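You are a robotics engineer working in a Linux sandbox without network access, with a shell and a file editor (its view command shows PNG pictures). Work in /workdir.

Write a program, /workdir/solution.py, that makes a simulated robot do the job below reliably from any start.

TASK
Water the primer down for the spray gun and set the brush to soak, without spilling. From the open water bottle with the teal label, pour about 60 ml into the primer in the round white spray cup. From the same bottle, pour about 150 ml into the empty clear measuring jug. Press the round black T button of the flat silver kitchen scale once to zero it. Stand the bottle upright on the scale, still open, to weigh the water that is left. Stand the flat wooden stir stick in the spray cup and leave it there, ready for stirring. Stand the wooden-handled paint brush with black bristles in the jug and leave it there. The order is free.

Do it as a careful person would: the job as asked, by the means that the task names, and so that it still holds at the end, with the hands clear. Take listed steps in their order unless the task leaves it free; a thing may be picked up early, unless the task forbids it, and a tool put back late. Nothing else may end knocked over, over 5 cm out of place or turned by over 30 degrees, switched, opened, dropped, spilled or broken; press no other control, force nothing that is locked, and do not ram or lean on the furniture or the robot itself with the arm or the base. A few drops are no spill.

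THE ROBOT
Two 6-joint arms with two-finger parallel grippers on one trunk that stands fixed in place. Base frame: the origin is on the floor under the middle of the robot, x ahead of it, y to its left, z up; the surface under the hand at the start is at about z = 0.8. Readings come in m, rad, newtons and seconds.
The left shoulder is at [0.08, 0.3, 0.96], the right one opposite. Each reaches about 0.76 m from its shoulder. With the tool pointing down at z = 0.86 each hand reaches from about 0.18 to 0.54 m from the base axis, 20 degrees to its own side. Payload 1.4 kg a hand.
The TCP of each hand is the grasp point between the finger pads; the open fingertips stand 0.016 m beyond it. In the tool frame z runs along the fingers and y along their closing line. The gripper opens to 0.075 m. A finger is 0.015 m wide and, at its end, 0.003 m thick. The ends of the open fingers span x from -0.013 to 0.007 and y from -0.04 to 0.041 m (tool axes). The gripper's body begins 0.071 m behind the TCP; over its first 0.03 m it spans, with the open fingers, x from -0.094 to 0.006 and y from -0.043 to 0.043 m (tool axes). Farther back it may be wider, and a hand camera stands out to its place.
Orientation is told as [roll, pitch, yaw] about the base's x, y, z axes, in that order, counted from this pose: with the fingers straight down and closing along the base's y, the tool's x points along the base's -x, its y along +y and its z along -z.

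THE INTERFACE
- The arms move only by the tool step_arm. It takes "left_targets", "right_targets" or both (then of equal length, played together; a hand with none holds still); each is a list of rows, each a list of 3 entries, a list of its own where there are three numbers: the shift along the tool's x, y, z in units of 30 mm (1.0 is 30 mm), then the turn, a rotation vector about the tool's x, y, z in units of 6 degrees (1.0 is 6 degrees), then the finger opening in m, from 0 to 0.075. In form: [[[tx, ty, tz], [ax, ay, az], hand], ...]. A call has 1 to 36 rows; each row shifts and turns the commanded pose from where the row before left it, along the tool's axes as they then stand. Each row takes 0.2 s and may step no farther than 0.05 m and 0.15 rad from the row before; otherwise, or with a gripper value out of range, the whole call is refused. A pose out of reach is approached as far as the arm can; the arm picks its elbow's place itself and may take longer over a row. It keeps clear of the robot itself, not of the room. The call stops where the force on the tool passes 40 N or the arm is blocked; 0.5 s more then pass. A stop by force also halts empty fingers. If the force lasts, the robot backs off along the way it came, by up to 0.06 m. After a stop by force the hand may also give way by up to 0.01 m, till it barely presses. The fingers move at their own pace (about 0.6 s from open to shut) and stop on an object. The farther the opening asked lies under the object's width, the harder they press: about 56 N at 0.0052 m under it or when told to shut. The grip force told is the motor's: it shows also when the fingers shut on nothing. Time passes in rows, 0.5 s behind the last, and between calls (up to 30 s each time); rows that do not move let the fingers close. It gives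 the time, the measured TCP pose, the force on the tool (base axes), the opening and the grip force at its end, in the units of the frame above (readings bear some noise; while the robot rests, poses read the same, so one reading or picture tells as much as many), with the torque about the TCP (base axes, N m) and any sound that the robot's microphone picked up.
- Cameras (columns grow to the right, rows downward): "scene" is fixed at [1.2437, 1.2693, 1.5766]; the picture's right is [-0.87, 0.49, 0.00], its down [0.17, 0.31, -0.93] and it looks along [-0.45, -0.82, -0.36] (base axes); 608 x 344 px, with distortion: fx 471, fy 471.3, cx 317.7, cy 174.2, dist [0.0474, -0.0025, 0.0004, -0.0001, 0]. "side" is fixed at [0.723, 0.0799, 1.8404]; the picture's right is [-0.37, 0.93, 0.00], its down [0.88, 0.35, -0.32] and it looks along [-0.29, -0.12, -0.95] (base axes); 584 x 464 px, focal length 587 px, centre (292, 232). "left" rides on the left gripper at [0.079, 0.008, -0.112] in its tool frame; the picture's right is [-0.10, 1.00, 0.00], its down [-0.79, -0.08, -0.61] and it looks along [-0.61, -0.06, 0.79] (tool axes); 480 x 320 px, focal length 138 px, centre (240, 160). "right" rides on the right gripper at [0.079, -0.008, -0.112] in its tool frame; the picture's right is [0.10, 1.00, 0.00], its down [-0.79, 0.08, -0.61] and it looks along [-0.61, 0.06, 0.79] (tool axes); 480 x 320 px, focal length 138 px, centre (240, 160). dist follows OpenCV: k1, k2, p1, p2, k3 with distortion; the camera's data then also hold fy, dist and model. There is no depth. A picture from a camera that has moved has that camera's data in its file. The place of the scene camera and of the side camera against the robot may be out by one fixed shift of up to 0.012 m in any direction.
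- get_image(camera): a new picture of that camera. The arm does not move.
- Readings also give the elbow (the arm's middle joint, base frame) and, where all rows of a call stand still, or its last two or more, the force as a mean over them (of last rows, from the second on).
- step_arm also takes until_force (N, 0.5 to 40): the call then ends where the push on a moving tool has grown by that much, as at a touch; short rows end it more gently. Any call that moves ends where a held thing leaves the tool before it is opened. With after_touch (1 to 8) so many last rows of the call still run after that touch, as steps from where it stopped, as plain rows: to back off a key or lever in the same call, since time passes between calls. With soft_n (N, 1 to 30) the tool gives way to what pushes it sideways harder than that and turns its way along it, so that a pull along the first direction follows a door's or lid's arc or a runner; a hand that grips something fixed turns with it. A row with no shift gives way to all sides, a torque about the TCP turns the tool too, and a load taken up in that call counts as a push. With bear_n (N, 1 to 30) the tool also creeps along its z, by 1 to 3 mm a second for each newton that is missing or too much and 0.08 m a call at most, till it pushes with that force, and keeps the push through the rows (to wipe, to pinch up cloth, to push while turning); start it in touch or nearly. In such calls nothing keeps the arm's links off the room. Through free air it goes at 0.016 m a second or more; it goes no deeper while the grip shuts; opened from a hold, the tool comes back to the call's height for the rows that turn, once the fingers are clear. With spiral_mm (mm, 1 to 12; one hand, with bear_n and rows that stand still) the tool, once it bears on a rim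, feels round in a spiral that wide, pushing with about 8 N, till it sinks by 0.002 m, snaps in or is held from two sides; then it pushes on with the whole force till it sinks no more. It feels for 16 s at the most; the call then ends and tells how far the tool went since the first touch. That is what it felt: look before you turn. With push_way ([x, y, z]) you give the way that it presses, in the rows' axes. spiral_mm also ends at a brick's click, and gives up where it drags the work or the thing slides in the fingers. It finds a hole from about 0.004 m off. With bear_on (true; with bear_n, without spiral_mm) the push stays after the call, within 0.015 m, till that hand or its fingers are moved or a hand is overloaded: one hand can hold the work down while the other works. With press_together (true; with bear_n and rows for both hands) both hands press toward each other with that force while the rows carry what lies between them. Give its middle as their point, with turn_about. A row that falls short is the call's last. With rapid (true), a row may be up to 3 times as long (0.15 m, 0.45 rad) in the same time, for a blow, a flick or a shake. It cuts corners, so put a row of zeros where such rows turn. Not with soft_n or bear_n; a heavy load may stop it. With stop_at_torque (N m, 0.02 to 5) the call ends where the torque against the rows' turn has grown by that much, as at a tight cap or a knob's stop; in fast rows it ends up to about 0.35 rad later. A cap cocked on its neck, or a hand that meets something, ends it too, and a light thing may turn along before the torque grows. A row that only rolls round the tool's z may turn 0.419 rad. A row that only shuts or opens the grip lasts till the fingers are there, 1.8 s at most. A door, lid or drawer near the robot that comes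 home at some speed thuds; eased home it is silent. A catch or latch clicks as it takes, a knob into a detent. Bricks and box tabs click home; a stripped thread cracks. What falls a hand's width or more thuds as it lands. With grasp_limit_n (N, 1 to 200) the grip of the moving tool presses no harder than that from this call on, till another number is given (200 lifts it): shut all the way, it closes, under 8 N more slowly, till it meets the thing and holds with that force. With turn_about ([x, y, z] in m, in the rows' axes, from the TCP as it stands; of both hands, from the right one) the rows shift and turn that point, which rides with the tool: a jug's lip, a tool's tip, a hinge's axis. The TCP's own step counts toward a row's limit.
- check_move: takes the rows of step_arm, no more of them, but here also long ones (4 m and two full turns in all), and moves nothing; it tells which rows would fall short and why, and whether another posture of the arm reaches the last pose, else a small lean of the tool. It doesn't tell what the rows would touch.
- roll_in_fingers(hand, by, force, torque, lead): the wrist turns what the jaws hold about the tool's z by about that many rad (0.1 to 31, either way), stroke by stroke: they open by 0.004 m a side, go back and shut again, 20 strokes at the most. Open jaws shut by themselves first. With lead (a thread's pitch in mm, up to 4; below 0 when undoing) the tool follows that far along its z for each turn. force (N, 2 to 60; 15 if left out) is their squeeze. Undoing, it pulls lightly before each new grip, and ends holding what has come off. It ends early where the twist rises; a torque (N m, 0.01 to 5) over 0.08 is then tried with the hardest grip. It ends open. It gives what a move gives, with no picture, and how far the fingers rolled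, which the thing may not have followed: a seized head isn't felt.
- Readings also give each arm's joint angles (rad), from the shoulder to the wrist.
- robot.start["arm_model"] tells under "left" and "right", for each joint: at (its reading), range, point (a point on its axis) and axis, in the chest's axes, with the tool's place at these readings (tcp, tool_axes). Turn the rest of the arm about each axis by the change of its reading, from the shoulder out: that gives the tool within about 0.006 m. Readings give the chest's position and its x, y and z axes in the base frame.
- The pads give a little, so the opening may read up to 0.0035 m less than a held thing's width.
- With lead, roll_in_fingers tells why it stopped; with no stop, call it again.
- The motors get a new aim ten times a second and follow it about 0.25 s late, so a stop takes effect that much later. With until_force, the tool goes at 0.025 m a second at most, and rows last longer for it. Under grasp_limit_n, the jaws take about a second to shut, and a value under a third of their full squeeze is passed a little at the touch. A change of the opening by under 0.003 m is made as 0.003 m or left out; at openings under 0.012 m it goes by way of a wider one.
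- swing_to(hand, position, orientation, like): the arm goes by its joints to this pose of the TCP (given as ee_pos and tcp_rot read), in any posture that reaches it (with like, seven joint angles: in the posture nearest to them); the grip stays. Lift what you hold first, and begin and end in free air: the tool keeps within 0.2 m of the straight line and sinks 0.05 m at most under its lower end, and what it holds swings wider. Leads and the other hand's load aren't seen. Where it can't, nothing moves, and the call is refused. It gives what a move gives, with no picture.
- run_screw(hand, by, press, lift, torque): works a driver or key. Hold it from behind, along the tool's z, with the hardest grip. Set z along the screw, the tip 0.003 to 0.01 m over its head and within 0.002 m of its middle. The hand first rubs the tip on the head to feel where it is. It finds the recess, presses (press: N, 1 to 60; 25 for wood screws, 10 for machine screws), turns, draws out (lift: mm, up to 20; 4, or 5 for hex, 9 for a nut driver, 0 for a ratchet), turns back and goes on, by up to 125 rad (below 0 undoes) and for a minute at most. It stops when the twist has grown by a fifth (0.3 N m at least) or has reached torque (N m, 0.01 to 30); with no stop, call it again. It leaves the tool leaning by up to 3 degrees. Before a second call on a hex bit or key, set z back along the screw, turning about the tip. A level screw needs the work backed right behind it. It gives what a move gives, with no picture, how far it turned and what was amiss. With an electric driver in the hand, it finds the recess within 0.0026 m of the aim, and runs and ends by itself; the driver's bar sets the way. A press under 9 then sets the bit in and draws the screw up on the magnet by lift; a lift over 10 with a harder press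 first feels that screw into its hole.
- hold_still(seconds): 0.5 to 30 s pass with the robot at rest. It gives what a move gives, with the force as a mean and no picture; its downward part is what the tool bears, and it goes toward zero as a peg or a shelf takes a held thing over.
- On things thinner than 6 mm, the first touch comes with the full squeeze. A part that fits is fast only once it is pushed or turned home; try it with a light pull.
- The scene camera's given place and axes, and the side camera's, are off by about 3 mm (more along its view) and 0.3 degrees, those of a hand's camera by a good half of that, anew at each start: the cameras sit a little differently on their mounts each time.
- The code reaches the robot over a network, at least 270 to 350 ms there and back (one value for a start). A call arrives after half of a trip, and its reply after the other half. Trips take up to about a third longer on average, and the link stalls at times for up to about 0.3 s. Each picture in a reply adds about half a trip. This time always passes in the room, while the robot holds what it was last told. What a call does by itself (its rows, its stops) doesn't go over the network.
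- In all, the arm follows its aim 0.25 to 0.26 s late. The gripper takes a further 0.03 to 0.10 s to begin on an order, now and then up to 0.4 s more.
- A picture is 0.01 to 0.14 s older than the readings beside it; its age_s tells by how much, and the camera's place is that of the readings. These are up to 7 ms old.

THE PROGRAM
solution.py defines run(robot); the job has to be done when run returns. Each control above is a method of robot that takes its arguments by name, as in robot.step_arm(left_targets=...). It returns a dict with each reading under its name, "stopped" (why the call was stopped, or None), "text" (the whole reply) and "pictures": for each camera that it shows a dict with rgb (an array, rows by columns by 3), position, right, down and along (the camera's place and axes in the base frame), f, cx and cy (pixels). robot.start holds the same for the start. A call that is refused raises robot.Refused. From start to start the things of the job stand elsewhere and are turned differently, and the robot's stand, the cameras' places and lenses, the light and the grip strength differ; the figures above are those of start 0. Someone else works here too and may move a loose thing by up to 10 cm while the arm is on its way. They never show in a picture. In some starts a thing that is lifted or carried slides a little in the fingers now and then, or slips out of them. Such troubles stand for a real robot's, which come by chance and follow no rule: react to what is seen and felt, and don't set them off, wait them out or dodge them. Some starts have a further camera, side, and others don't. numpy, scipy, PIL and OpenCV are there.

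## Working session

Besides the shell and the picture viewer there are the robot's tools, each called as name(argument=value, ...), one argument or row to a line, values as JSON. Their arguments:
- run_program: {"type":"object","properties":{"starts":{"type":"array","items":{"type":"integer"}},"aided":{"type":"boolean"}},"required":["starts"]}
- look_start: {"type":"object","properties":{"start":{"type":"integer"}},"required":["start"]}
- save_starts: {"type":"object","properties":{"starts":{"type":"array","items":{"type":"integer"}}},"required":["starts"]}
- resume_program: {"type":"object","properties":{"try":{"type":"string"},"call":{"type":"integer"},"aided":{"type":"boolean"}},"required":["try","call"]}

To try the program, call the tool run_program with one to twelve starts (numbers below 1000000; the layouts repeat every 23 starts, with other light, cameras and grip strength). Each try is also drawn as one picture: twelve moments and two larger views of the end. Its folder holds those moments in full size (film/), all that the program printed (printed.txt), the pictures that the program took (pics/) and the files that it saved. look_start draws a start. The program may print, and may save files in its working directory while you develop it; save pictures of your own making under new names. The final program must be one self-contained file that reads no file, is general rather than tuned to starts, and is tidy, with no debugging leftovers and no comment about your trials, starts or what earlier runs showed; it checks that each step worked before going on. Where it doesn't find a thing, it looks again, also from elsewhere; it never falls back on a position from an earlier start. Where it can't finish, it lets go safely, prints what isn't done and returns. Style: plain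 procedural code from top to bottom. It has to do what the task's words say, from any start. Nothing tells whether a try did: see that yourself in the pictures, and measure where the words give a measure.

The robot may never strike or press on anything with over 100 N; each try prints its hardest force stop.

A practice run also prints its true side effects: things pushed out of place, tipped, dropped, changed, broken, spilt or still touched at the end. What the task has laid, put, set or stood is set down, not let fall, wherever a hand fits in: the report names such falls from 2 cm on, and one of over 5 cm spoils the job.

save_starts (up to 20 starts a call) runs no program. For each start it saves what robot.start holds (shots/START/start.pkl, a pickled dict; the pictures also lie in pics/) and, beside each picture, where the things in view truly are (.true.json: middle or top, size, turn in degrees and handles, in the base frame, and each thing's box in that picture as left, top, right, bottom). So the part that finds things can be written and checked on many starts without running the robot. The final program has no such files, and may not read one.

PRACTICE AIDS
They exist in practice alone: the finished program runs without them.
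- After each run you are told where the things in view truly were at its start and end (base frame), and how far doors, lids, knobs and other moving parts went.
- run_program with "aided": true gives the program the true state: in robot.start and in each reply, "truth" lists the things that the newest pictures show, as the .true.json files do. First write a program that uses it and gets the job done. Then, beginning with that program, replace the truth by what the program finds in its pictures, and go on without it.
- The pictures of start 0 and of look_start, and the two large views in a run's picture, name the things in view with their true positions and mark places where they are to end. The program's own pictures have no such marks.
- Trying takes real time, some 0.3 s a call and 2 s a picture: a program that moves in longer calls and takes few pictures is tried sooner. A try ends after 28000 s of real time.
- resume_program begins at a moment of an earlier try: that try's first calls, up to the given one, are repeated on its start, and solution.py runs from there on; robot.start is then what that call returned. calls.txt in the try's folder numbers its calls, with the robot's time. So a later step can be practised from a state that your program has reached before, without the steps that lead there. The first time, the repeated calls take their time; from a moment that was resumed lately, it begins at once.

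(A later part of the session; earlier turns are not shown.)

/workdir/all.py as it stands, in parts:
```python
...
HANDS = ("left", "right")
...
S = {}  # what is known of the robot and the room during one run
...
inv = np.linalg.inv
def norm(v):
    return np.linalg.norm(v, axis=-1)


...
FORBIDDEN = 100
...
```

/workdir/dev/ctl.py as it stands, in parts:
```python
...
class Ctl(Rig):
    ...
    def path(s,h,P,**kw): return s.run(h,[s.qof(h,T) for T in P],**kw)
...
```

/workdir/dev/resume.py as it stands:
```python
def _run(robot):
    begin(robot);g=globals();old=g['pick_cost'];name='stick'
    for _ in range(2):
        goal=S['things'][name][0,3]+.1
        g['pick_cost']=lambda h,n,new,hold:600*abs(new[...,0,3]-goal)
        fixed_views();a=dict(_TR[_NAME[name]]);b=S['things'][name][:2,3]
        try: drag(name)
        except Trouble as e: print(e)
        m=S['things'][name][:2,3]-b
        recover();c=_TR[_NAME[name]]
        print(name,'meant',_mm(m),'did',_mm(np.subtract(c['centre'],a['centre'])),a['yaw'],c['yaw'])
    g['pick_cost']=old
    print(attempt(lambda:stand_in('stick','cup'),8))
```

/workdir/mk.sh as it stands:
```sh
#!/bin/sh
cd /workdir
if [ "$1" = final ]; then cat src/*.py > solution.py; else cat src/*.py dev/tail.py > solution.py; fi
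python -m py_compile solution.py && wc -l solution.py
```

```bash
cd /workdir; for s in 5608 5631 5619; do awk '/> drag/{p=1} /> recover/{p=0} p' runs/061_start$s/out.txt | grep -v "reg \|survey\|bent" | cut -c1-150; done | head -70
```

```text
> drag stick #13 t=16.0 real=68
 plan [-0.558  0.818 -0.007  0.    -0.09 ] cost 10.79
 plan [-0.599  0.817  0.007  0.    -0.09 ] cost 10.81
   l #13 n=24 at [ 0.358 -0.01   0.865] err [-1  1 -3] [0.3 0.2 0.2] op 0.0 39.9 F [0.5, 1.4, 1.9]
 cal left None [ 7  4 -5] [ 0.6 -0.2  0.8] q=0.20
 fit stick left16 q=0.87 w=115 moved [ 0 -9  0] [0.  0.  1.6] | vs truth [ 4 -2  0] tilt 0.0/0
   l #17 n=6 at [ 0.358 -0.02   0.83 ] err [-1  1 -2] [ 0.2 -0.  -0.1] op 0.0 39.6 F [-0.1, 0.4, 2.5]
   l #18 n=7 at [ 0.358 -0.02   0.807] err [-1  1  7] [ 0.3 -0.3  0. ] op 0.0 39.2 F [-3.4, 3.4, 9.1]
 ! 19 ['stops so far: 1, the hardest at 40 N', 'stopped in row 19 (left hand): the force on the tool passed its limit at 40 N (the readings are from a
 TROUBLE the arm was stopped: stopped in row 19 (left hand): the force on the tool passed its limit at 40 N (the readings are from after the stop); th
> drag stick #28 t=70.3 real=121
 plan [-0.85   0.845 -0.002  0.    -0.09 ] cost 10.44
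 plan [ 0.676  0.816 -0.017  0.    -0.09 ] cost 10.71
 ! 28 ['stops so far: 1, the hardest at 40 N']
   l #28 n=24 at [ 0.36  -0.005  0.865] err [-1  1 -2] [ 0.1  0.4 -0.2] op 0.0 39.8 F [-0.8, 1.1, 0.6]
 cal left None [ 7  4 -5] [ 0.6 -0.2  0.8] q=0.28
 fit stick left31 q=0.83 w=109 moved [  0 -10   0] [0.  0.  1.3] | vs truth [ 4 -3  0] tilt 0.0/0
 ! 32 ['stops so far: 1, the hardest at 40 N']
   l #32 n=6 at [ 0.36  -0.015  0.83 ] err [ 0 -1 -1] [ 0.3  0.3 -0. ] op 0.0 40.2 F [1.0, 0.6, 2.3]
 ! 33 ['stops so far: 1, the hardest at 40 N']
   l #33 n=7 at [ 0.36  -0.015  0.807] err [-2  0  7] [0.1 0.1 0.1] op 0.0 39.7 F [-3.2, 3.9, 13.7]
 ! 34 ['stops so far: 1, the hardest at 40 N']
   l #34 n=22 at [ 0.461 -0.03   0.807] err [-90  17   5] [ 3.5 20.5 -3.8] op 0.0 38.8 F [-20.1, 11.0, 22.8]
 ! 35 ['stops so far: 1, the hardest at 40 N']
   l #35 n=8 at [ 0.461 -0.03   0.865] err [-2  0 -1] [-0.2  0.7 -0.4] op 0.0 39.6 F [0.2, 0.3, -2.2]
> drag stick #13 t=17.2 real=70
 plan [-0.646  0.813 -0.012  0.    -0.09 ] cost 10.61
 plan [ 0.702  0.822 -0.009  0.    -0.09 ] cost 10.75
   l #13 n=24 at [ 0.352 -0.026  0.865] err [ 0  1 -1] [-0.1  0.   0.3] op 0.0 39.9 F [0.6, 0.3, 1.1]
 cal left None [ 6 -3 -5] [ 1.2 -0.3  0.9] q=0.26
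 fit stick left16 q=0.88 w=116 moved [-4 -6  0] [0.  0.  1.2] | vs truth [ -5 -10   0] tilt 0.0/0
   l #17 n=6 at [ 0.348 -0.032  0.83 ] err [ 0  0 -2] [0.  0.1 0.1] op 0.0 39.4 F [0.8, -0.6, 2.5]
   l #18 n=7 at [ 0.348 -0.032  0.807] err [-1  1  6] [-0.2 -0.4  0.4] op 0.0 39.2 F [-5.7, 4.9, 11.2]
   l #19 n=22 at [ 0.449 -0.048  0.807] err [ 0 -1  7] [-1.   0.  -0.4] op 0.0 39.1 F [-5.4, 2.6, 2.4]
   l #20 n=8 at [ 0.449 -0.048  0.865] err [ 0  2 -3] [ 0.1  0.7 -0.6] op 0.0 39.2 F [-2.2, 1.2, -3.1]
> drag stick #28 t=75.6 real=139
 plan [-0.49   0.815 -0.012  0.    -0.02 ] cost 67.47
 plan [-0.692  0.83  -0.006  0.    -0.017] cost 67.47
   l #28 n=26 at [ 0.429 -0.041  0.865] err [ 1 -2  2] [-0.3 -0.2  0.4] op 0.0 39.1 F [-3.9, 5.5, 0.6]
 cal left None [ 6 -3 -5] [ 1.2 -0.3  0.9] q=0.22
 fit stick left31 q=0.95 w=115 moved [-1 -7  0] [0.  0.  1.1] | vs truth [ -3 -10   0] tilt 0.0/0
   l #32 n=6 at [ 0.426 -0.049  0.83 ] err [ 0 -1 -1] [ 0.2 -0.1 -0. ] op 0.0 39.1 F [-0.7, -0.3, 3.1]
   l #33 n=7 at [ 0.426 -0.049  0.807] err [ 1 -1  7] [-0.  -0.3  0.1] op 0.0 39.5 F [-2.1, 1.3, 6.6]
   l #34 n=8 at [ 0.458 -0.047  0.807] err [-3 -2  7] [-0.3  0.4 -0.9] op 0.0 39.1 F [-7.0, 6.0, 4.8]
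   l #35 n=8 at [ 0.458 -0.047  0.865] err [-1  2 -3] [ 0.2  0.7 -0.2] op 0.0 39.1 F [-4.3, 4.2, -2.7]
  > drag stick #41 t=118.5 real=193
   plan [-0.385  0.8   -0.033  0.     0.08 ] cost 7.62
   plan [-0.351  0.8   -0.032  0.     0.08 ] cost 7.54
     r #42 n=39 at [ 0.505 -0.058  0.865] err [ 0  1 -1] [ 0.5 -0.2  0. ] op 0.0 39.4 F [0.7, -0.5, 1.9]
   cal right None [-9 -4  0] [-1.5  0.9 -2.2] q=0.11
   fit stick right45 q=0.88 w=109 moved [-1  5  0] [ 0.   0.  -0.5] | vs truth [-3  2  0] tilt 0.0/0
     r #46 n=6 at [ 0.504 -0.052  0.83 ] err [-1 -1 -1] [0.3 0.1 0.2] op 0.0 39.5 F [2.2, 2.3, 1.5]
     r #47 n=7 at [ 0.504 -0.052  0.807] err [-1  0  9] [-0.2 -0.3 -0. ] op 0.0 39.1 F [-0.7, 0.3, 5.8]
     r #48 n=20 at [ 0.412 -0.058  0.807] err [10  3  9] [ 1.1 -2.9 -0.7] op 0.0 39.6 F [4.1, 2.6, 0.4]
     r #49 n=8 at [ 0.412 -0.058  0.865] err [ 0 -2  0] [-0.6 -0.5 -0.3] op 0.0 39.5 F [0.6, -1.4, -2.8]
  TROUBLE there was no room to take the stick
 TROUBLE there was no room to take the stick
> drag stick #13 t=16.6 real=71
 plan [-1.138  0.825 -0.01   0.     0.069] cost 29.94
 plan [ 1.268  0.954 -0.041  0.     0.07 ] cost 30.85
   l #13 n=28 at [ 0.285 -0.004  0.865] err [-1  1 -2] [ 0.   0.1 -0. ] op 0.0 41.3 F [-2.7, 4.1, 2.0]
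 cal left None [-1  3  0] [ 1.5 -0.5  4. ] q=0.24
 fit stick left16 q=0.96 w=67 moved [-1 -7  0] [0.  0.  0.6] | vs truth [-6  0  0] tilt 0.0/0
   l #17 n=6 at [ 0.284 -0.011  0.83 ] err [-1  1 -3] [ 0.2  0.  -0.3] op 0.0 41.5 F [0.4, 0.2, 3.2]
   l #18 n=7 at [ 0.284 -0.011  0.807] err [-2  0 11] [-0.2 -0.2 -0. ] op 0.0 41.6 F [-5.0, 8.6, 17.3]
   l #19 n=18 at [ 0.365 -0.009  0.807] err [  0 -10  10] [-2.3  0.3 -1.4] op 0.0 41.8 F [-2.6, 0.9, 4.1]
   l #20 n=8 at [ 0.365 -0.009  0.865] err [0 0 0] [-0.5  0.4 -0.3] op 0.0 41.9 F [-0.4, 0.1, -3.1]
> drag stick #29 t=72.9 real=134
 plan [-0.761  0.858 -0.013  0.     0.   ] cost 82.04
 plan [-0.716  0.821 -0.009  0.     0.   ] cost 81.88
```

```bash
cd /workdir; python - <<'E'
import sys
sys.path.insert(0,'tools'); from sub import sub
sub('G','''                     for taker in HANDS for about in (0, np.pi)]
''','''                     for taker in HANDS for about in (0, np.pi)]
            stroke = (inv(T[0]) @ T[-1])[:, :3, 3]
            digs = stroke[:, 2] > .1 * norm(stroke)  # fingers that lean into their way would catch on the bench
''')
sub('G','''                    + FORBIDDEN * (new[-1, :, 0, 3] < min(S["front"], lying[0, 3]))''','''                    + FORBIDDEN * (digs | (new[-1, :, 0, 3] < min(S["front"], lying[0, 3])))''')
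E
(OMP_NUM_THREADS=1 timeout 560 python tools/s4.py 0 400 > v/s4_0.txt 2>&1 &); OMP_NUM_THREADS=1 timeout 560 python tools/s4.py 1 400 > v/s4_1.txt 2>&1; cat v/s4_?.txt | awk '{print $2,$3,$NF}' | sort | uniq -c; rm dev/resume.py; ./mk.sh
```

```text
      4 brush moved DMok
      1 brush moved Dok
     84 brush moved Mok
    111 brush moved ok
      2 brush slip DMok
     13 brush slip Dok
     70 brush slip Mok
    115 brush slip ok
     10 stick moved Dok
      1 stick moved FAIL
     16 stick moved Mok
    173 stick moved ok
      1 stick slip DMok
      7 stick slip Dok
      4 stick slip FAIL
     34 stick slip Mok
    154 stick slip ok
1819 solution.py
```

```bash
cd /workdir && ls && ls dev && cat mk.sh && wc -l src/*.py solution.py && awk 'length>120' src/*.py | head
```

```text
__pycache__
all.py
dev
mk.sh
pics
runs
shots
solution.py
src
start0
tools
v
__pycache__
cam.py
ctl.py
exp_dip.py
fresh.txt
kin.py
reg.py
resume_5511.txt
tail.py
#!/bin/sh
cd /workdir
if [ "$1" = final ]; then cat src/*.py > solution.py; else cat src/*.py dev/tail.py > solution.py; fi
python -m py_compile solution.py && wc -l solution.py
    79 src/a_head.py
   162 src/b_arm.py
   312 src/c_see.py
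   120 src/d_reg.py
   157 src/e_find.py
   168 src/f_plan.py
   731 src/g_task.py
  1819 solution.py
  3548 total
```

```bash
cd /workdir && cat src/a_head.py src/b_arm.py src/c_see.py
```

```text
"""Water the primer down, fill the jug, weigh the bottle, stand the stick and the brush.

The things are found by fitting their known outlines to the pictures. The kitchen scale
measures the pours: the bottle is weighed before and after each one, and topped up from below.
Poses are 4 x 4 matrices in the base frame; a thing's own frame has its origin under its middle.
"""
import time

import cv2
import numpy as np
from scipy.ndimage import distance_transform_edt, gaussian_filter1d
from scipy.spatial.transform import Rotation

TABLE = 0.8
HANDS = ("left", "right")
DEG = np.pi / 180
UP = np.array([0, 0, 1.0])
S = {}  # what is known of the robot and the room during one run


class Trouble(Exception):
    """A step could not be done."""


# ---------------------------------------------------------------- poses

def stack(*parts):
    return np.stack(np.broadcast_arrays(*parts), -1).astype(float)


def shift(x=0.0, y=0.0, z=0.0):
    offset = stack(x, y, z)
    T = np.tile(np.eye(4), offset.shape[:-1] + (1, 1))
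    T[..., :3, 3] = offset
    return T


def turn(x=0.0, y=0.0, z=0.0):
    vector = stack(x, y, z)
    T = np.tile(np.eye(4), vector.shape[:-1] + (1, 1))
    T[..., :3, :3] = Rotation.from_rotvec(vector.reshape(-1, 3)).as_matrix().reshape(vector.shape + (3,))
    return T


def twist(d):
    """The pose for three shifts and a rotation vector."""
    d = np.moveaxis(np.asarray(d, float), -1, 0)
    return shift(*d[:3]) @ turn(*d[3:])


def untwist(T):
    return np.r_[T[:3, 3], Rotation.from_matrix(T[:3, :3]).as_rotvec()]


inv = np.linalg.inv


def norm(v):
    return np.linalg.norm(v, axis=-1)


def carry(T, points):
    """Points given in the frame T, in the frame that T is given in."""
    return np.asarray(points) @ np.swapaxes(T[..., :3, :3], -1, -2) + T[..., None, :3, 3]


def heading(T):
    return np.arctan2(T[1, 0], T[0, 0])


def aim(yaw, pitch):
    """The tool pointing towards yaw, pitch below the horizon, with its camera underneath."""
    return turn(z=yaw) @ turn(y=np.pi / 2 + np.asarray(pitch))


def between(A, B, parts):
    return A @ twist(np.multiply.outer(parts, untwist(inv(A) @ B)))


# ---------------------------------------------------------------- the arms

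SHOULDER = {"left": (.06, .3, .96), "right": (.06, -.3, .96)}
OFFSET, UPPER, FORE, WRIST, CROOK = .02, .264, .2522, .0738, .2402
HUB = np.array([-.0427, 0, -.167])  # where the last two axes cross, in the tool's frame
LOW = np.array([-2.5, -1.536, .24, -1.536, -1.536, -2.059])
HIGH = np.array([2.5, 2.059, 3.054, 1.536, 1.536, 2.059])
STIFFNESS = np.array([80, 78, 85, 10, 10, 10])  # N m per rad
FRICTION = np.array([4, 13, 10, 12, 6, 5]) / 1000  # how far each joint trails its command
DOWN = np.diag([-1.0, 1, -1, 1])
WIDE, TIP = .075, .016


def links(hand, q):
    """The frames of upper arm, forearm, wrist and tool at these joint angles."""
    pan, lift, elbow, bend, side, roll = np.moveaxis(q, -1, 0)
    upper = shift(*SHOULDER[hand]) @ turn(z=pan) @ shift(x=OFFSET) @ turn(y=lift)
    fore = upper @ shift(z=UPPER) @ turn(y=elbow - CROOK)
    wrist = fore @ shift(z=FORE) @ turn(y=bend + CROOK)
    return upper, fore, wrist, wrist @ shift(z=WRIST) @ turn(x=-side) @ turn(z=roll) @ shift(*-HUB)


def solve(hand, T):
    """The joint angles for a tool pose; beyond reach the elbow's falls below its range."""
    hub = T[..., :3, 3] + T[..., :3, :3] @ HUB - SHOULDER[hand]
    pan = np.arctan2(hub[..., 1], hub[..., 0])
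    axes = turn(z=-pan) @ T
    slope = (np.arctan2(axes[..., 0, 2], axes[..., 2, 2]) + 1) % (2 * np.pi) - 1
    axes = turn(y=-slope) @ axes
    out = np.hypot(hub[..., 0], hub[..., 1]) - OFFSET - WRIST * np.sin(slope)
    up = hub[..., 2] - WRIST * np.cos(slope)
    cosine = (out ** 2 + up ** 2 - UPPER ** 2 - FORE ** 2) / (2 * UPPER * FORE)
    elbow = np.arccos(np.clip(cosine, -1, 1))
    lift = np.arctan2(out, up) - np.arctan2(FORE * np.sin(elbow), UPPER + FORE * np.cos(elbow))
    return stack(pan, lift, elbow + CROOK - np.maximum(cosine - 1, 0), slope - lift - elbow - CROOK,
                 np.arctan2(axes[..., 1, 2], axes[..., 2, 2]), np.arctan2(-axes[..., 0, 1], axes[..., 0, 0]))


def beyond_reach(q):
    return ((q < LOW - .02) | (q > HIGH + .02)).any(-1)


def reading(hand):
    T = shift(*S["last"][hand + "_ee_pos"])
    T[:3, :3] = Rotation.from_euler("xyz", S["last"][hand + "_tcp_rot"]).as_matrix()
    return T @ DOWN


def tool(hand, q=None):
    """Where the tool really is, now or at the motors' angles q, by what the cameras have shown."""
    q = solve(hand, reading(hand)) if q is None else q
    return shift(*S[hand]["offset"]) @ links(hand, q + S[hand]["skew"])[-1]


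def target(hand):
    return tool(hand, S[hand]["q"])


def angles(hand, T):
    return solve(hand, shift(*-S[hand]["offset"]) @ T) - S[hand]["skew"]


def opening(hand):
    return S["last"][hand + "_opening"]


def beads(start, end, radius, count):
    """A row of spheres, each as x, y, z and radius."""
    return np.c_[np.linspace(start, end, count), np.full(count, radius)]


def placed(T, spheres):
    centres = carry(T, spheres[:, :3])
    return np.concatenate([centres, np.broadcast_to(spheres[:, 3:], centres.shape[:-1] + (1,))], -1)


def gripper(gap):
    """Spheres that fill the fingers, their rack, the motor and the camera."""
    parts = [beads((-.043, 0, -.1), (-.043, 0, -.17), .031, 3), beads((0, 0, -.12), (.07, 0, -.12), .013, 4),
             beads((.084, -.008, -.12), (.084, .008, -.12), .018, 2)]
    for side in (-1, 0, 1):
        parts.append(beads((-.08, .03 * side, -.072), (-.008, .03 * side, -.072), .017, 4))
    for side in (-1, 1):
        corner = side * (gap / 2 + .023)
        parts.append(beads((-.085, corner, -.054), (.006, corner, -.054), .007, 4))
        for part, count in ((.04, 3), (.2, 3), (.4, 4), (.62, 4), (.88, 4)):
            radius = .003 + .011 * part
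            y, z = side * (gap / 2 + radius), TIP - .071 * part
            parts.append(beads((-.012 - .088 * part + radius, y, z), (.008 - radius, y, z), radius, count))
    return np.vstack(parts)


def body(hand, T, gap):
    """Spheres that fill an arm whose tool is at T."""
    upper, fore, wrist, _ = links(hand, solve(hand, T))
    return np.concatenate([
        placed(upper, beads((0, 0, 0), (0, 0, UPPER), .04, 6)),
        placed(fore, beads((-.055, 0, .02), (0, 0, FORE), .044, 6)),
        placed(wrist, beads((0, 0, WRIST), (-.075, 0, WRIST), .042, 3)),
        placed(T, gripper(gap))], -2)


def lead(hand, q):
    """How far the command has to be ahead of the joints, for their friction and the load's sag."""
    arm = S[hand]
    centre = arm["grip"] @ (0, 0, .07, 1)
    heights = links(hand, q + 1e-4 * np.eye(7)[:, :6])[-1][:, 2] @ centre
    return arm["way"] * FRICTION + (heights[:6] - heights[6]) / 1e-4 * arm["load"] / STIFFNESS


def adopt(hand):
    """Take the arm's command to be where it stands."""
    arm = S[hand]
    arm["q"] = solve(hand, reading(hand))
    arm["command"] = links(hand, arm["q"] + lead(hand, arm["q"]))[-1]


def follow(hand, path, gap=None, load=None, **options):
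    """Play joint angles, one row each, while the load borne changes evenly to the one given."""
    arm, rows = S[hand], []
    if beyond_reach(path).any():
        raise Trouble("the arm cannot reach there")
    arm["gap"] = arm["gap"] if gap is None else gap
    loads = np.linspace(arm["load"], arm["load"] if load is None else load, len(path) + 1)[1:]
    for q, arm["load"] in zip(path, loads):
        arm["way"] = np.clip(arm["way"] + np.clip((q - arm["q"]) / .003, -.7, .7), -1, 1)
        arm["q"] = q
        step = untwist(inv(arm["command"]) @ links(hand, np.clip(q + lead(hand, q), LOW + .003, HIGH - .003))[-1])
        count = int(max(norm(step[:3]) / .048, norm(step[3:]) / .145)) + 1
        step /= count
        arm["command"] = arm["command"] @ np.linalg.matrix_power(twist(step), count)
        rows += count * [[(step[:3] / .03).tolist(), (step[3:] / (6 * DEG)).tolist(), float(arm["gap"])]]
    for first in range(0, len(rows), 36):
        S["last"] = S["robot"].step_arm(**{hand + "_targets": rows[first:first + 36]}, **options)
        stop = S["last"]["stopped"]
        if not stop and len(path) > 1 and "out of reach" in S["last"]["text"]:  # a single step may go to the limit
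            stop = "it fell short of its way"
        if stop:
            if "left the tool" in stop:
                arm.update(holds=None, load=0.0)
            adopt(hand)
            raise Trouble("the arm was stopped: " + stop)


def paced(hand, path, speed):
    """Rows along a path of joint angles, easing in and out; speed is in metres per row."""
    steps = np.diff(links(hand, path)[-1], axis=0)
    run = np.r_[0, np.cumsum(np.maximum(norm(steps[:, :3, 3]), .3 * norm(steps[:, :3, :3]).max(1)) + 1e-9)]
    part = np.linspace(0, 1, int(1.5 * run[-1] / speed) + 4)[1:]
    return stack(*(np.interp(run[-1] * part ** 2 * (3 - 2 * part), run, joint) for joint in path.T))


def glide(hand, goal, speed=.015, **options):
    """Move the tool in a straight line."""
    line = between(target(hand), goal, np.linspace(0, 1, 20))
    follow(hand, paced(hand, angles(hand, line), speed), **options)


def stay(hand, rows, **options):
    follow(hand, np.tile(S[hand]["q"], (rows, 1)), **options)


# ---------------------------------------------------------------- the things' shapes

# Round things as (height, radius), flat ones as (place along the length, half width).
PROFILE = {
    "bottle": np.array([[0, .026], [.008, .0305], [.04, .0305], [.058, .028], [.076, .0305], [.125, .0305],
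                        [.14, .030], [.155, .0268], [.17, .0195], [.181, .013], [.199, .013]]),
    "cup": np.array([[0, .048], [.006, .058], [.016, .0635], [.032, .0655], [.055, .0635], [.075, .058],
                     [.092, .050], [.105, .040], [.11, .038], [.119, .038]]),
    "jug": np.array([[0, .047], [.004, .049], [.145, .059]]),
    "stick": np.array([[-.1525, .014], [-.125, .014], [-.09, .0105], [-.055, .014], [.017, .014], [.1525, .014]]),
    "brush": np.array([[-.11, .005], [-.1, .0125], [-.08, .015], [-.06, .013], [-.035, .0095], [-.02, .012],
                       [0, .02], [.014, .0245], [.052, .0255], [.11, .0255]]),
}
ROUND = ("bottle", "cup", "jug")
THICK = {"stick": .0035, "brush": .016, "scale": .018}
LABEL = (.075, .12)
CUP_MOUTH = .031
DISPLAY, BUTTON, PAN = (0, -.086, .018), (.055, -.086, .020), (0, .018, .018)


def edge(points, look, gap=.006):
    """Probes along a line: place, direction, inward direction, and how the inside differs.

    look weighs (brighter, warmer, greener, any contrast); seen from above, the inside is on the left.
    """
    points = np.asarray(points, float)
    run = np.r_[0, np.cumsum(norm(np.diff(points, axis=0)))]
    knots = np.linspace(0, run[-1], max(2, round(run[-1] / gap)) + 1)
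    ends = stack(*(np.interp(knots, run, axis) for axis in points.T))
    way = np.diff(ends, axis=0)
    inward = np.cross(UP, way)
    return np.c_[(ends[1:] + ends[:-1]) / 2, way, inward, np.tile(look, (len(way), 1))]


def ring(radius, z, look, x=0, y=0, arc=(0, 2 * np.pi), gap=.005):
    a = np.linspace(*arc, 60)
    return edge(stack(x + radius * np.cos(a), y + radius * np.sin(a), z), look, gap=gap)


def box(x, y, half_x, half_y, z, look, gap=.006):
    corners = np.array([[-1, -1], [1, -1], [1, 1], [-1, 1], [-1, -1]]) * (half_x, half_y) + (x, y)
    return np.vstack([edge(stack(*corners[i:i + 2].T, z), look, gap=gap) for i in range(4)])


def flanks(profile, z, look):
    """Both long sides of a stretch of a flat thing."""
    x, half = profile.T
    return np.vstack([edge(stack(x, -half, z), look), edge(stack(x, half, z)[::-1], look)])


def silhouette(profile, eye, low, high, look):
    """The outline of a round thing between two heights, seen from eye in its own frame."""
    z = np.arange(low + .002, high, .004)
    below, radius, above = (np.interp(z + dz, *profile.T) for dz in (-.002, 0, .002))
    slope = (above - below) / .004
    cosine = (radius + slope * (eye[2] - z)) / (np.hypot(*eye[:2]) + 1e-9)
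    probes = []
    for side in (-1, 1):
        a = np.arctan2(eye[1], eye[0]) + side * np.arccos(np.clip(cosine, -1, 1))
        place = stack(radius * np.cos(a), radius * np.sin(a), z)
        inward = stack(-np.cos(a), -np.sin(a), slope)
        way = np.cross(inward, place - eye)
        way *= ((np.gradient(place, axis=0) * way).sum(1) / norm(way) ** 2)[:, None]
        probes.append(np.c_[place, way, inward * .004, np.tile(look, (len(z), 1))][abs(cosine) < .98])
    return np.vstack(probes)


def flat_outline(name):
    profile, z = PROFILE.get(name), THICK[name]
    if name == "stick":
        bare, white = np.array([.4, 0, 0, .6]), np.array([.7, -.3, 0, 0])
        if holder(name):  # in the air, it may be darker than what is behind it
            bare = white = np.array([0, 0, 0, 1])
        parts = [flanks(profile[:5], z, bare), flanks(profile[4:], z, white),
                 edge([(.1525, -.014, z), (.1525, .014, z)], 2 * white, gap=.004),
                 edge([(.017, .014, z), (.017, -.014, z)], (0, -1.5, 0, 0), gap=.004),
                 edge([(-.1525, .014, z), (-.1525, -.014, z)], 2 * bare, gap=.004)]
    elif name == "brush":
        z = .011
        parts = [flanks(profile[:8], z, (0, .2, 0, .8)), flanks(profile[7:9], z, (0, -.3, 0, .7)),
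                 flanks(profile[8:], z, (-1, 0, 0, 0)),
                 edge([(.11, -.025, z), (.11, .025, z)], (-1, 0, 0, 0)),
                 edge([(.052, .025, z), (.052, -.025, z)], (-1, 0, 0, 0)),
                 edge([(.014, .024, z), (.014, -.024, z)], (0, -1.5, 0, 0))]
    else:
        sides = box(0, 0, .085, .11, z, (0, 0, 0, .6), gap=.01)
        parts = [sides[(abs(sides[:, 0]) < .07) | (abs(sides[:, 1]) < .095)],
                 box(*DISPLAY[:2], .03, .012, z, (0, 0, 1, 0)),
                 ring(.009, z + .001, (-1.5, 0, 0, 0), *BUTTON[:2], gap=.004)]
    return np.vstack(parts)


def round_outline(name, eye):
    """The edges of a round thing as they show from eye, in its own frame."""
    profile, near = PROFILE[name], np.arctan2(eye[1], eye[0])
    steep = np.clip(2 * eye[2] / norm(eye) - 1.1, 0, .5)  # some edges show well only from above

    def front(half):
        return near - half, near + half

    def back(half):
        return near + np.pi - half, near + np.pi + half

    if name == "cup":
        white = (.5, -.3, 0, .2)
        parts = [ring(CUP_MOUTH, .119, (-1.2 * steep, 0, 0, .4)), ring(.038, .119, white, arc=back(1.4)),
                 ring(.0635, .013, white, arc=front(.95)), silhouette(profile + (0, .0007), eye, 0, .119, white)]
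    elif name == "jug":  # the more of its walls one looks through, the darker and greyer the bench is
        half, water = np.arccos(.99 / max(14 * norm(eye[:2]) / abs(eye[2]), 1)), .003 + S["poured"]["jug"] / 8000
        parts = [ring(.059, .145, (steep, 0, 0, .5), arc=front(half)),
                 ring(.059, .145, (-steep, 0, 0, .5), arc=back(np.pi - half)),
                 ring(.049, .003, (-.6, 0, 0, .3), arc=front(half)),
                 ring(.0475, water, (.4, -.7, 0, .3), arc=back(np.pi - half)),
                 silhouette(profile + (0, .0007), eye, .004, .145, (-.4, -.2, 0, .5))]
    else:
        teal, clear = (0, -1.3, .4, .3), (-.2, -.3, 0, .5)
        if norm(eye) < .5:  # from close by, the glancing light eats the outermost rim
            profile = profile - (0, .0018)
        parts = [silhouette(profile, eye, *LABEL, teal), silhouette(profile, eye, .004, LABEL[0], clear),
                 silhouette(profile, eye, LABEL[1], .199, clear), ring(.013, .199, (0, 0, 0, .7), gap=.004),
                 ring(.028, .003, clear, arc=front(1.4))]
        for z, way in zip(LABEL, (1, -1)):
            band = ring(.0305, z, teal, arc=front(1.2))
            band[:, 6:9] = (0, 0, .004 * way)
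            parts.append(band)
    return np.vstack(parts)


def outline(name, eye):
    """The edges of a thing in its own frame, or those of all that stands about in the base frame."""
    if name != "all":
        return round_outline(name, eye) if name in ROUND else flat_outline(name)
    parts = [(T, outline(thing, carry(inv(T), [eye])[0])) for thing, T in S["things"].items() if not holder(thing)]
    return np.vstack([np.c_[carry(T, probes[:, :3]), probes[:, 3:9] @ np.kron(np.eye(2), T[:3, :3].T), probes[:, 9:]]
                      for T, probes in parts])


# ---------------------------------------------------------------- pictures

def blur(image, sigma):
    return cv2.GaussianBlur(image, (0, 0), sigma)


def pixels(view, points, T=None):
    """Where points show in a picture; those behind the camera land far outside it."""
    T = view["T"] if T is None else T
    x, y, z = np.moveaxis((points - T[:3, 3]) @ T[:3, :3], -1, 0)
    x, y = x / np.maximum(z, 1e-4), y / np.maximum(z, 1e-4)
    if "dist" in view:
        k1, k2, p1, p2, k3 = view["dist"]
        r2 = np.minimum(x * x + y * y, 2)
        k = 1 + r2 * (k1 + r2 * (k2 + r2 * k3))
        x, y = x * k + 2 * p1 * x * y + p2 * (r2 + 2 * x * x), y * k + p1 * (r2 + 2 * y * y) + 2 * p2 * x * y
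    uv = stack(view["f"] * x + view["cx"] - .5, view.get("fy", view["f"]) * y + view["cy"] - .5)
    return np.clip(uv, -9999, 9999)


def sample(image, uv):
    """The image's values at the pixels uv (rows by columns by 2), zero outside it."""
    return cv2.remap(image, np.ascontiguousarray(uv, np.float32), None, cv2.INTER_LINEAR)


def in_picture(view, uv):
    rows, columns = view["rgb"].shape[:2]
    return (uv[..., 0] > 1) & (uv[..., 0] < columns - 2) & (uv[..., 1] > 1) & (uv[..., 1] < rows - 2)


def contrasts(rgb, sigma=.9):
    """Locally normalised gradients: of brightness, warmth and greenness, and one without sign."""
    r, g, b = np.moveaxis(blur(np.log(rgb.astype(np.float32) + 10), sigma), -1, 0)
    fields, unsigned = [], 0
    for channel, weight in (((r + g + b) / 3, .8), (r - b, .5), (g - (r + b) / 2, 0)):
        gy, gx = np.gradient(channel)
        power = gx * gx + gy * gy
        size = np.sqrt(.6 * power + blur(power, 3) + 2 * np.median(power[power > 0]))
        gx, gy = gx / size, gy / size
        fields += [gx, gy]
        unsigned = unsigned + weight * np.stack([gx * gx - gy * gy, 2 * gx * gy])
    return np.dstack(fields + list(unsigned))


def wanted(normal, look):
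    """The weights of the contrast fields for edges with these inward normals and looks."""
    x, y = normal[..., 0], normal[..., 1]
    return np.repeat(look, 2, -1) * stack(x, y, x, y, x, y, x * x - y * y, 2 * x * y)


def hidden(view, points):
    """Which points lie behind the robot or what it holds."""
    spheres = np.vstack([view["robot"], *view["loads"]])
    centre, radius = spheres[:, :3] - view["T"][:3, 3], spheres[:, 3]
    rays = points - view["T"][:3, 3]
    along = rays @ centre.T / norm(rays)[:, None]
    across = norm(centre) ** 2 - along ** 2
    return ((across < (radius + .002) ** 2) & (along > .03) & (along < norm(rays)[:, None])).any(1)


def project(view, probes, T):
    """Where the probes of a thing at T show in a picture, their inward normals there, and their weights."""
    uv, ahead, inside = (pixels(view, carry(T, probes[:, :3] + d)) for d in (0, probes[:, 3:6], probes[:, 6:9]))
    length = norm(ahead - uv)
    normal = (ahead - uv)[..., ::-1] * (1, -1) / (length[..., None] + 1e-9)
    normal *= np.sign(((inside - uv) * normal).sum(-1, keepdims=True))
    return uv, normal, np.minimum(length / 4, 1)


def response(fields, uv, normal, look):
    """How well the contrast fields at the pixels uv show edges with these normals and looks."""
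    return (np.dstack([sample(fields[..., i:i + 4].copy(), uv) for i in (0, 4)]) * wanted(normal, look)).sum(-1)


REACH, GRAIN = 30, .5  # how far and how finely, in pixels, an edge is sought across its line


def edge_scores(view, probes, T, frame):
    """For each visible probe: its score across the edge, its weight, and its motion with frame."""
    if "contrasts" not in view:
        view["contrasts"] = contrasts(view["rgb"])
    place, (uv, normal, weight) = carry(T, probes[:, :3]), project(view, probes, T)
    weight *= in_picture(view, uv) & ~hidden(view, place)
    nudged = pixels(view, carry(frame @ twist(1e-4 * np.eye(6)) @ inv(frame), place))
    motion = ((nudged - uv) * normal).sum(-1).T / 1e-4
    across = uv[:, None] + np.arange(-REACH, REACH + GRAIN, GRAIN)[:, None] * normal[:, None]
    score = response(view["contrasts"], across, normal[:, None], probes[:, None, 9:]) * weight[:, None]
    seen = weight > 0
    return score[seen], (weight * abs(probes[:, 9:]).sum(1))[seen], motion[seen]


def fit(views, name, guess, spread, frame=None):
    """Move a thing from its guessed pose till its edges lie on those in the views.

    spread is how far the guess may be off, as shifts and turns of frame (the thing's own by default).
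    Gives the pose, how well the edges match (up to about 1), and how much of them was in view.
    """
    frame = guess if frame is None else frame
    spread, rng = np.asarray(spread, float), np.random.default_rng(0)
    best, width = np.zeros(6), np.eye(6)
    for _ in range(3):
        moved = frame @ twist(best * spread)
        T = moved @ inv(frame) @ guess
        parts = [edge_scores(v, outline(name, (inv(T) @ v["T"])[:3, 3]), T, moved) for v in views]
        score, weight, motion = (np.concatenate(p) for p in zip(*parts))
        if weight.sum() < 3:
            return guess, 0.0, 0.0
        motion, origin, index = motion * spread / GRAIN, best, np.arange(len(score))
        for _ in range(4):
            tries = np.vstack([best, rng.multivariate_normal(best, width, 1500)])
            offsets = (tries - origin) @ motion.T
            smooth = gaussian_filter1d(score, max(.5, .15 * np.median(offsets.std(0))), axis=1)
            column = np.clip(offsets + REACH / GRAIN, 0, score.shape[1] - 1.001)
            low, part = column.astype(int), column % 1
            match = (smooth[index, low] * (1 - part) + smooth[index, low + 1] * part).sum(1)
            order = np.argsort((tries ** 2).sum(1) / 2 - match)
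            best = tries[order[:5]].mean(0)
            away = tries[order[:60]] - best
            width = away.T @ away / len(away) + 1e-5 * np.eye(6)
    return frame @ twist(best * spread) @ inv(frame) @ guess, match[order[0]] / weight.sum(), weight.sum()


CELL = .002
BENCH = stack(*np.meshgrid(np.arange(.16, 1.04, CELL), np.arange(-.66, .7, CELL)), TABLE)
GRID, YAWS = BENCH[::2, ::2], np.arange(0, 360, 2.5) * DEG


def round_scores(view, name, allowed):
    """How well a round thing's outline matches a picture, for each allowed spot of the grid."""
    fields, total = contrasts(view["rgb"], 1.3), np.zeros((1,) + allowed.shape)
    x, y, z = np.moveaxis(view["T"][:3, 3] - GRID, -1, 0)
    bands = (np.hypot(x, y) / .04).round()  # from about the same distance, its outline is the same
    for band in np.unique(bands[allowed]):
        spots, probes = allowed & (bands == band), outline(name, np.array([.04 * band, 0, z[0, 0]]))
        uv, normal, weight = project(view, probes, shift(*GRID[spots].T) @ turn(z=np.arctan2(y, x)[spots]))
        total[0, spots] = (response(fields, uv, normal, probes[:, 9:]) * weight).sum(1) / (weight.sum(1) + 1)
    return total


def flat_scores(view, name):
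    """How well a flat thing's outline matches a picture, for each yaw and each spot of the grid."""
    probes, margin, maps = flat_outline(name), 80, {}
    uv = pixels(view, BENCH + probes[0, 2] * UP)
    seen = cv2.erode(in_picture(view, uv).astype(np.uint8), np.ones((7, 7)))
    fields = np.pad(contrasts(sample(view["rgb"], uv), 1.2) * seen[..., None], [(margin, margin)] * 2 + [(0, 0)])
    rows, columns = BENCH.shape[:2]
    total = np.zeros((len(YAWS),) + GRID.shape[:2], np.float32)
    for k, yaw in enumerate(YAWS):
        cells = (carry(turn(z=yaw), probes[:, :3]) / CELL).round().astype(int) + margin
        ways = ((np.arctan2(probes[:, 7], probes[:, 6]) + yaw) / (20 * DEG)).round() % 18
        for probe, (column, row, _), way in zip(probes, cells, ways):
            key = (way, *probe[9:])
            if key not in maps:
                normal = np.array([np.cos(way * 20 * DEG), np.sin(way * 20 * DEG)])
                maps[key] = fields @ wanted(normal, probe[9:]).astype(np.float32)
            total[k] += maps[key][row:row + rows:2, column:column + columns:2]
    return total


def candidates(view, name, count, allowed):
    """The likeliest poses of a thing on the allowed spots of the grid, from one picture."""
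    total = round_scores(view, name, allowed) if name in ROUND else flat_scores(view, name)
    best, poses = np.where(allowed, total.max(0), -1e9), []
    for _ in range(count):
        row, column = np.unravel_index(best.argmax(), best.shape)
        poses.append(shift(*GRID[row, column]) @ turn(z=YAWS[total[:, row, column].argmax()]))
        best[max(row - 4, 0):row + 5, max(column - 4, 0):column + 5] = -1e9
    return poses


def on_bench(name, size):
    """The spread of a thing that lies or stands level."""
    return (size, size, 0, 0, 0, 0 if name in ROUND else 6 * size)
```

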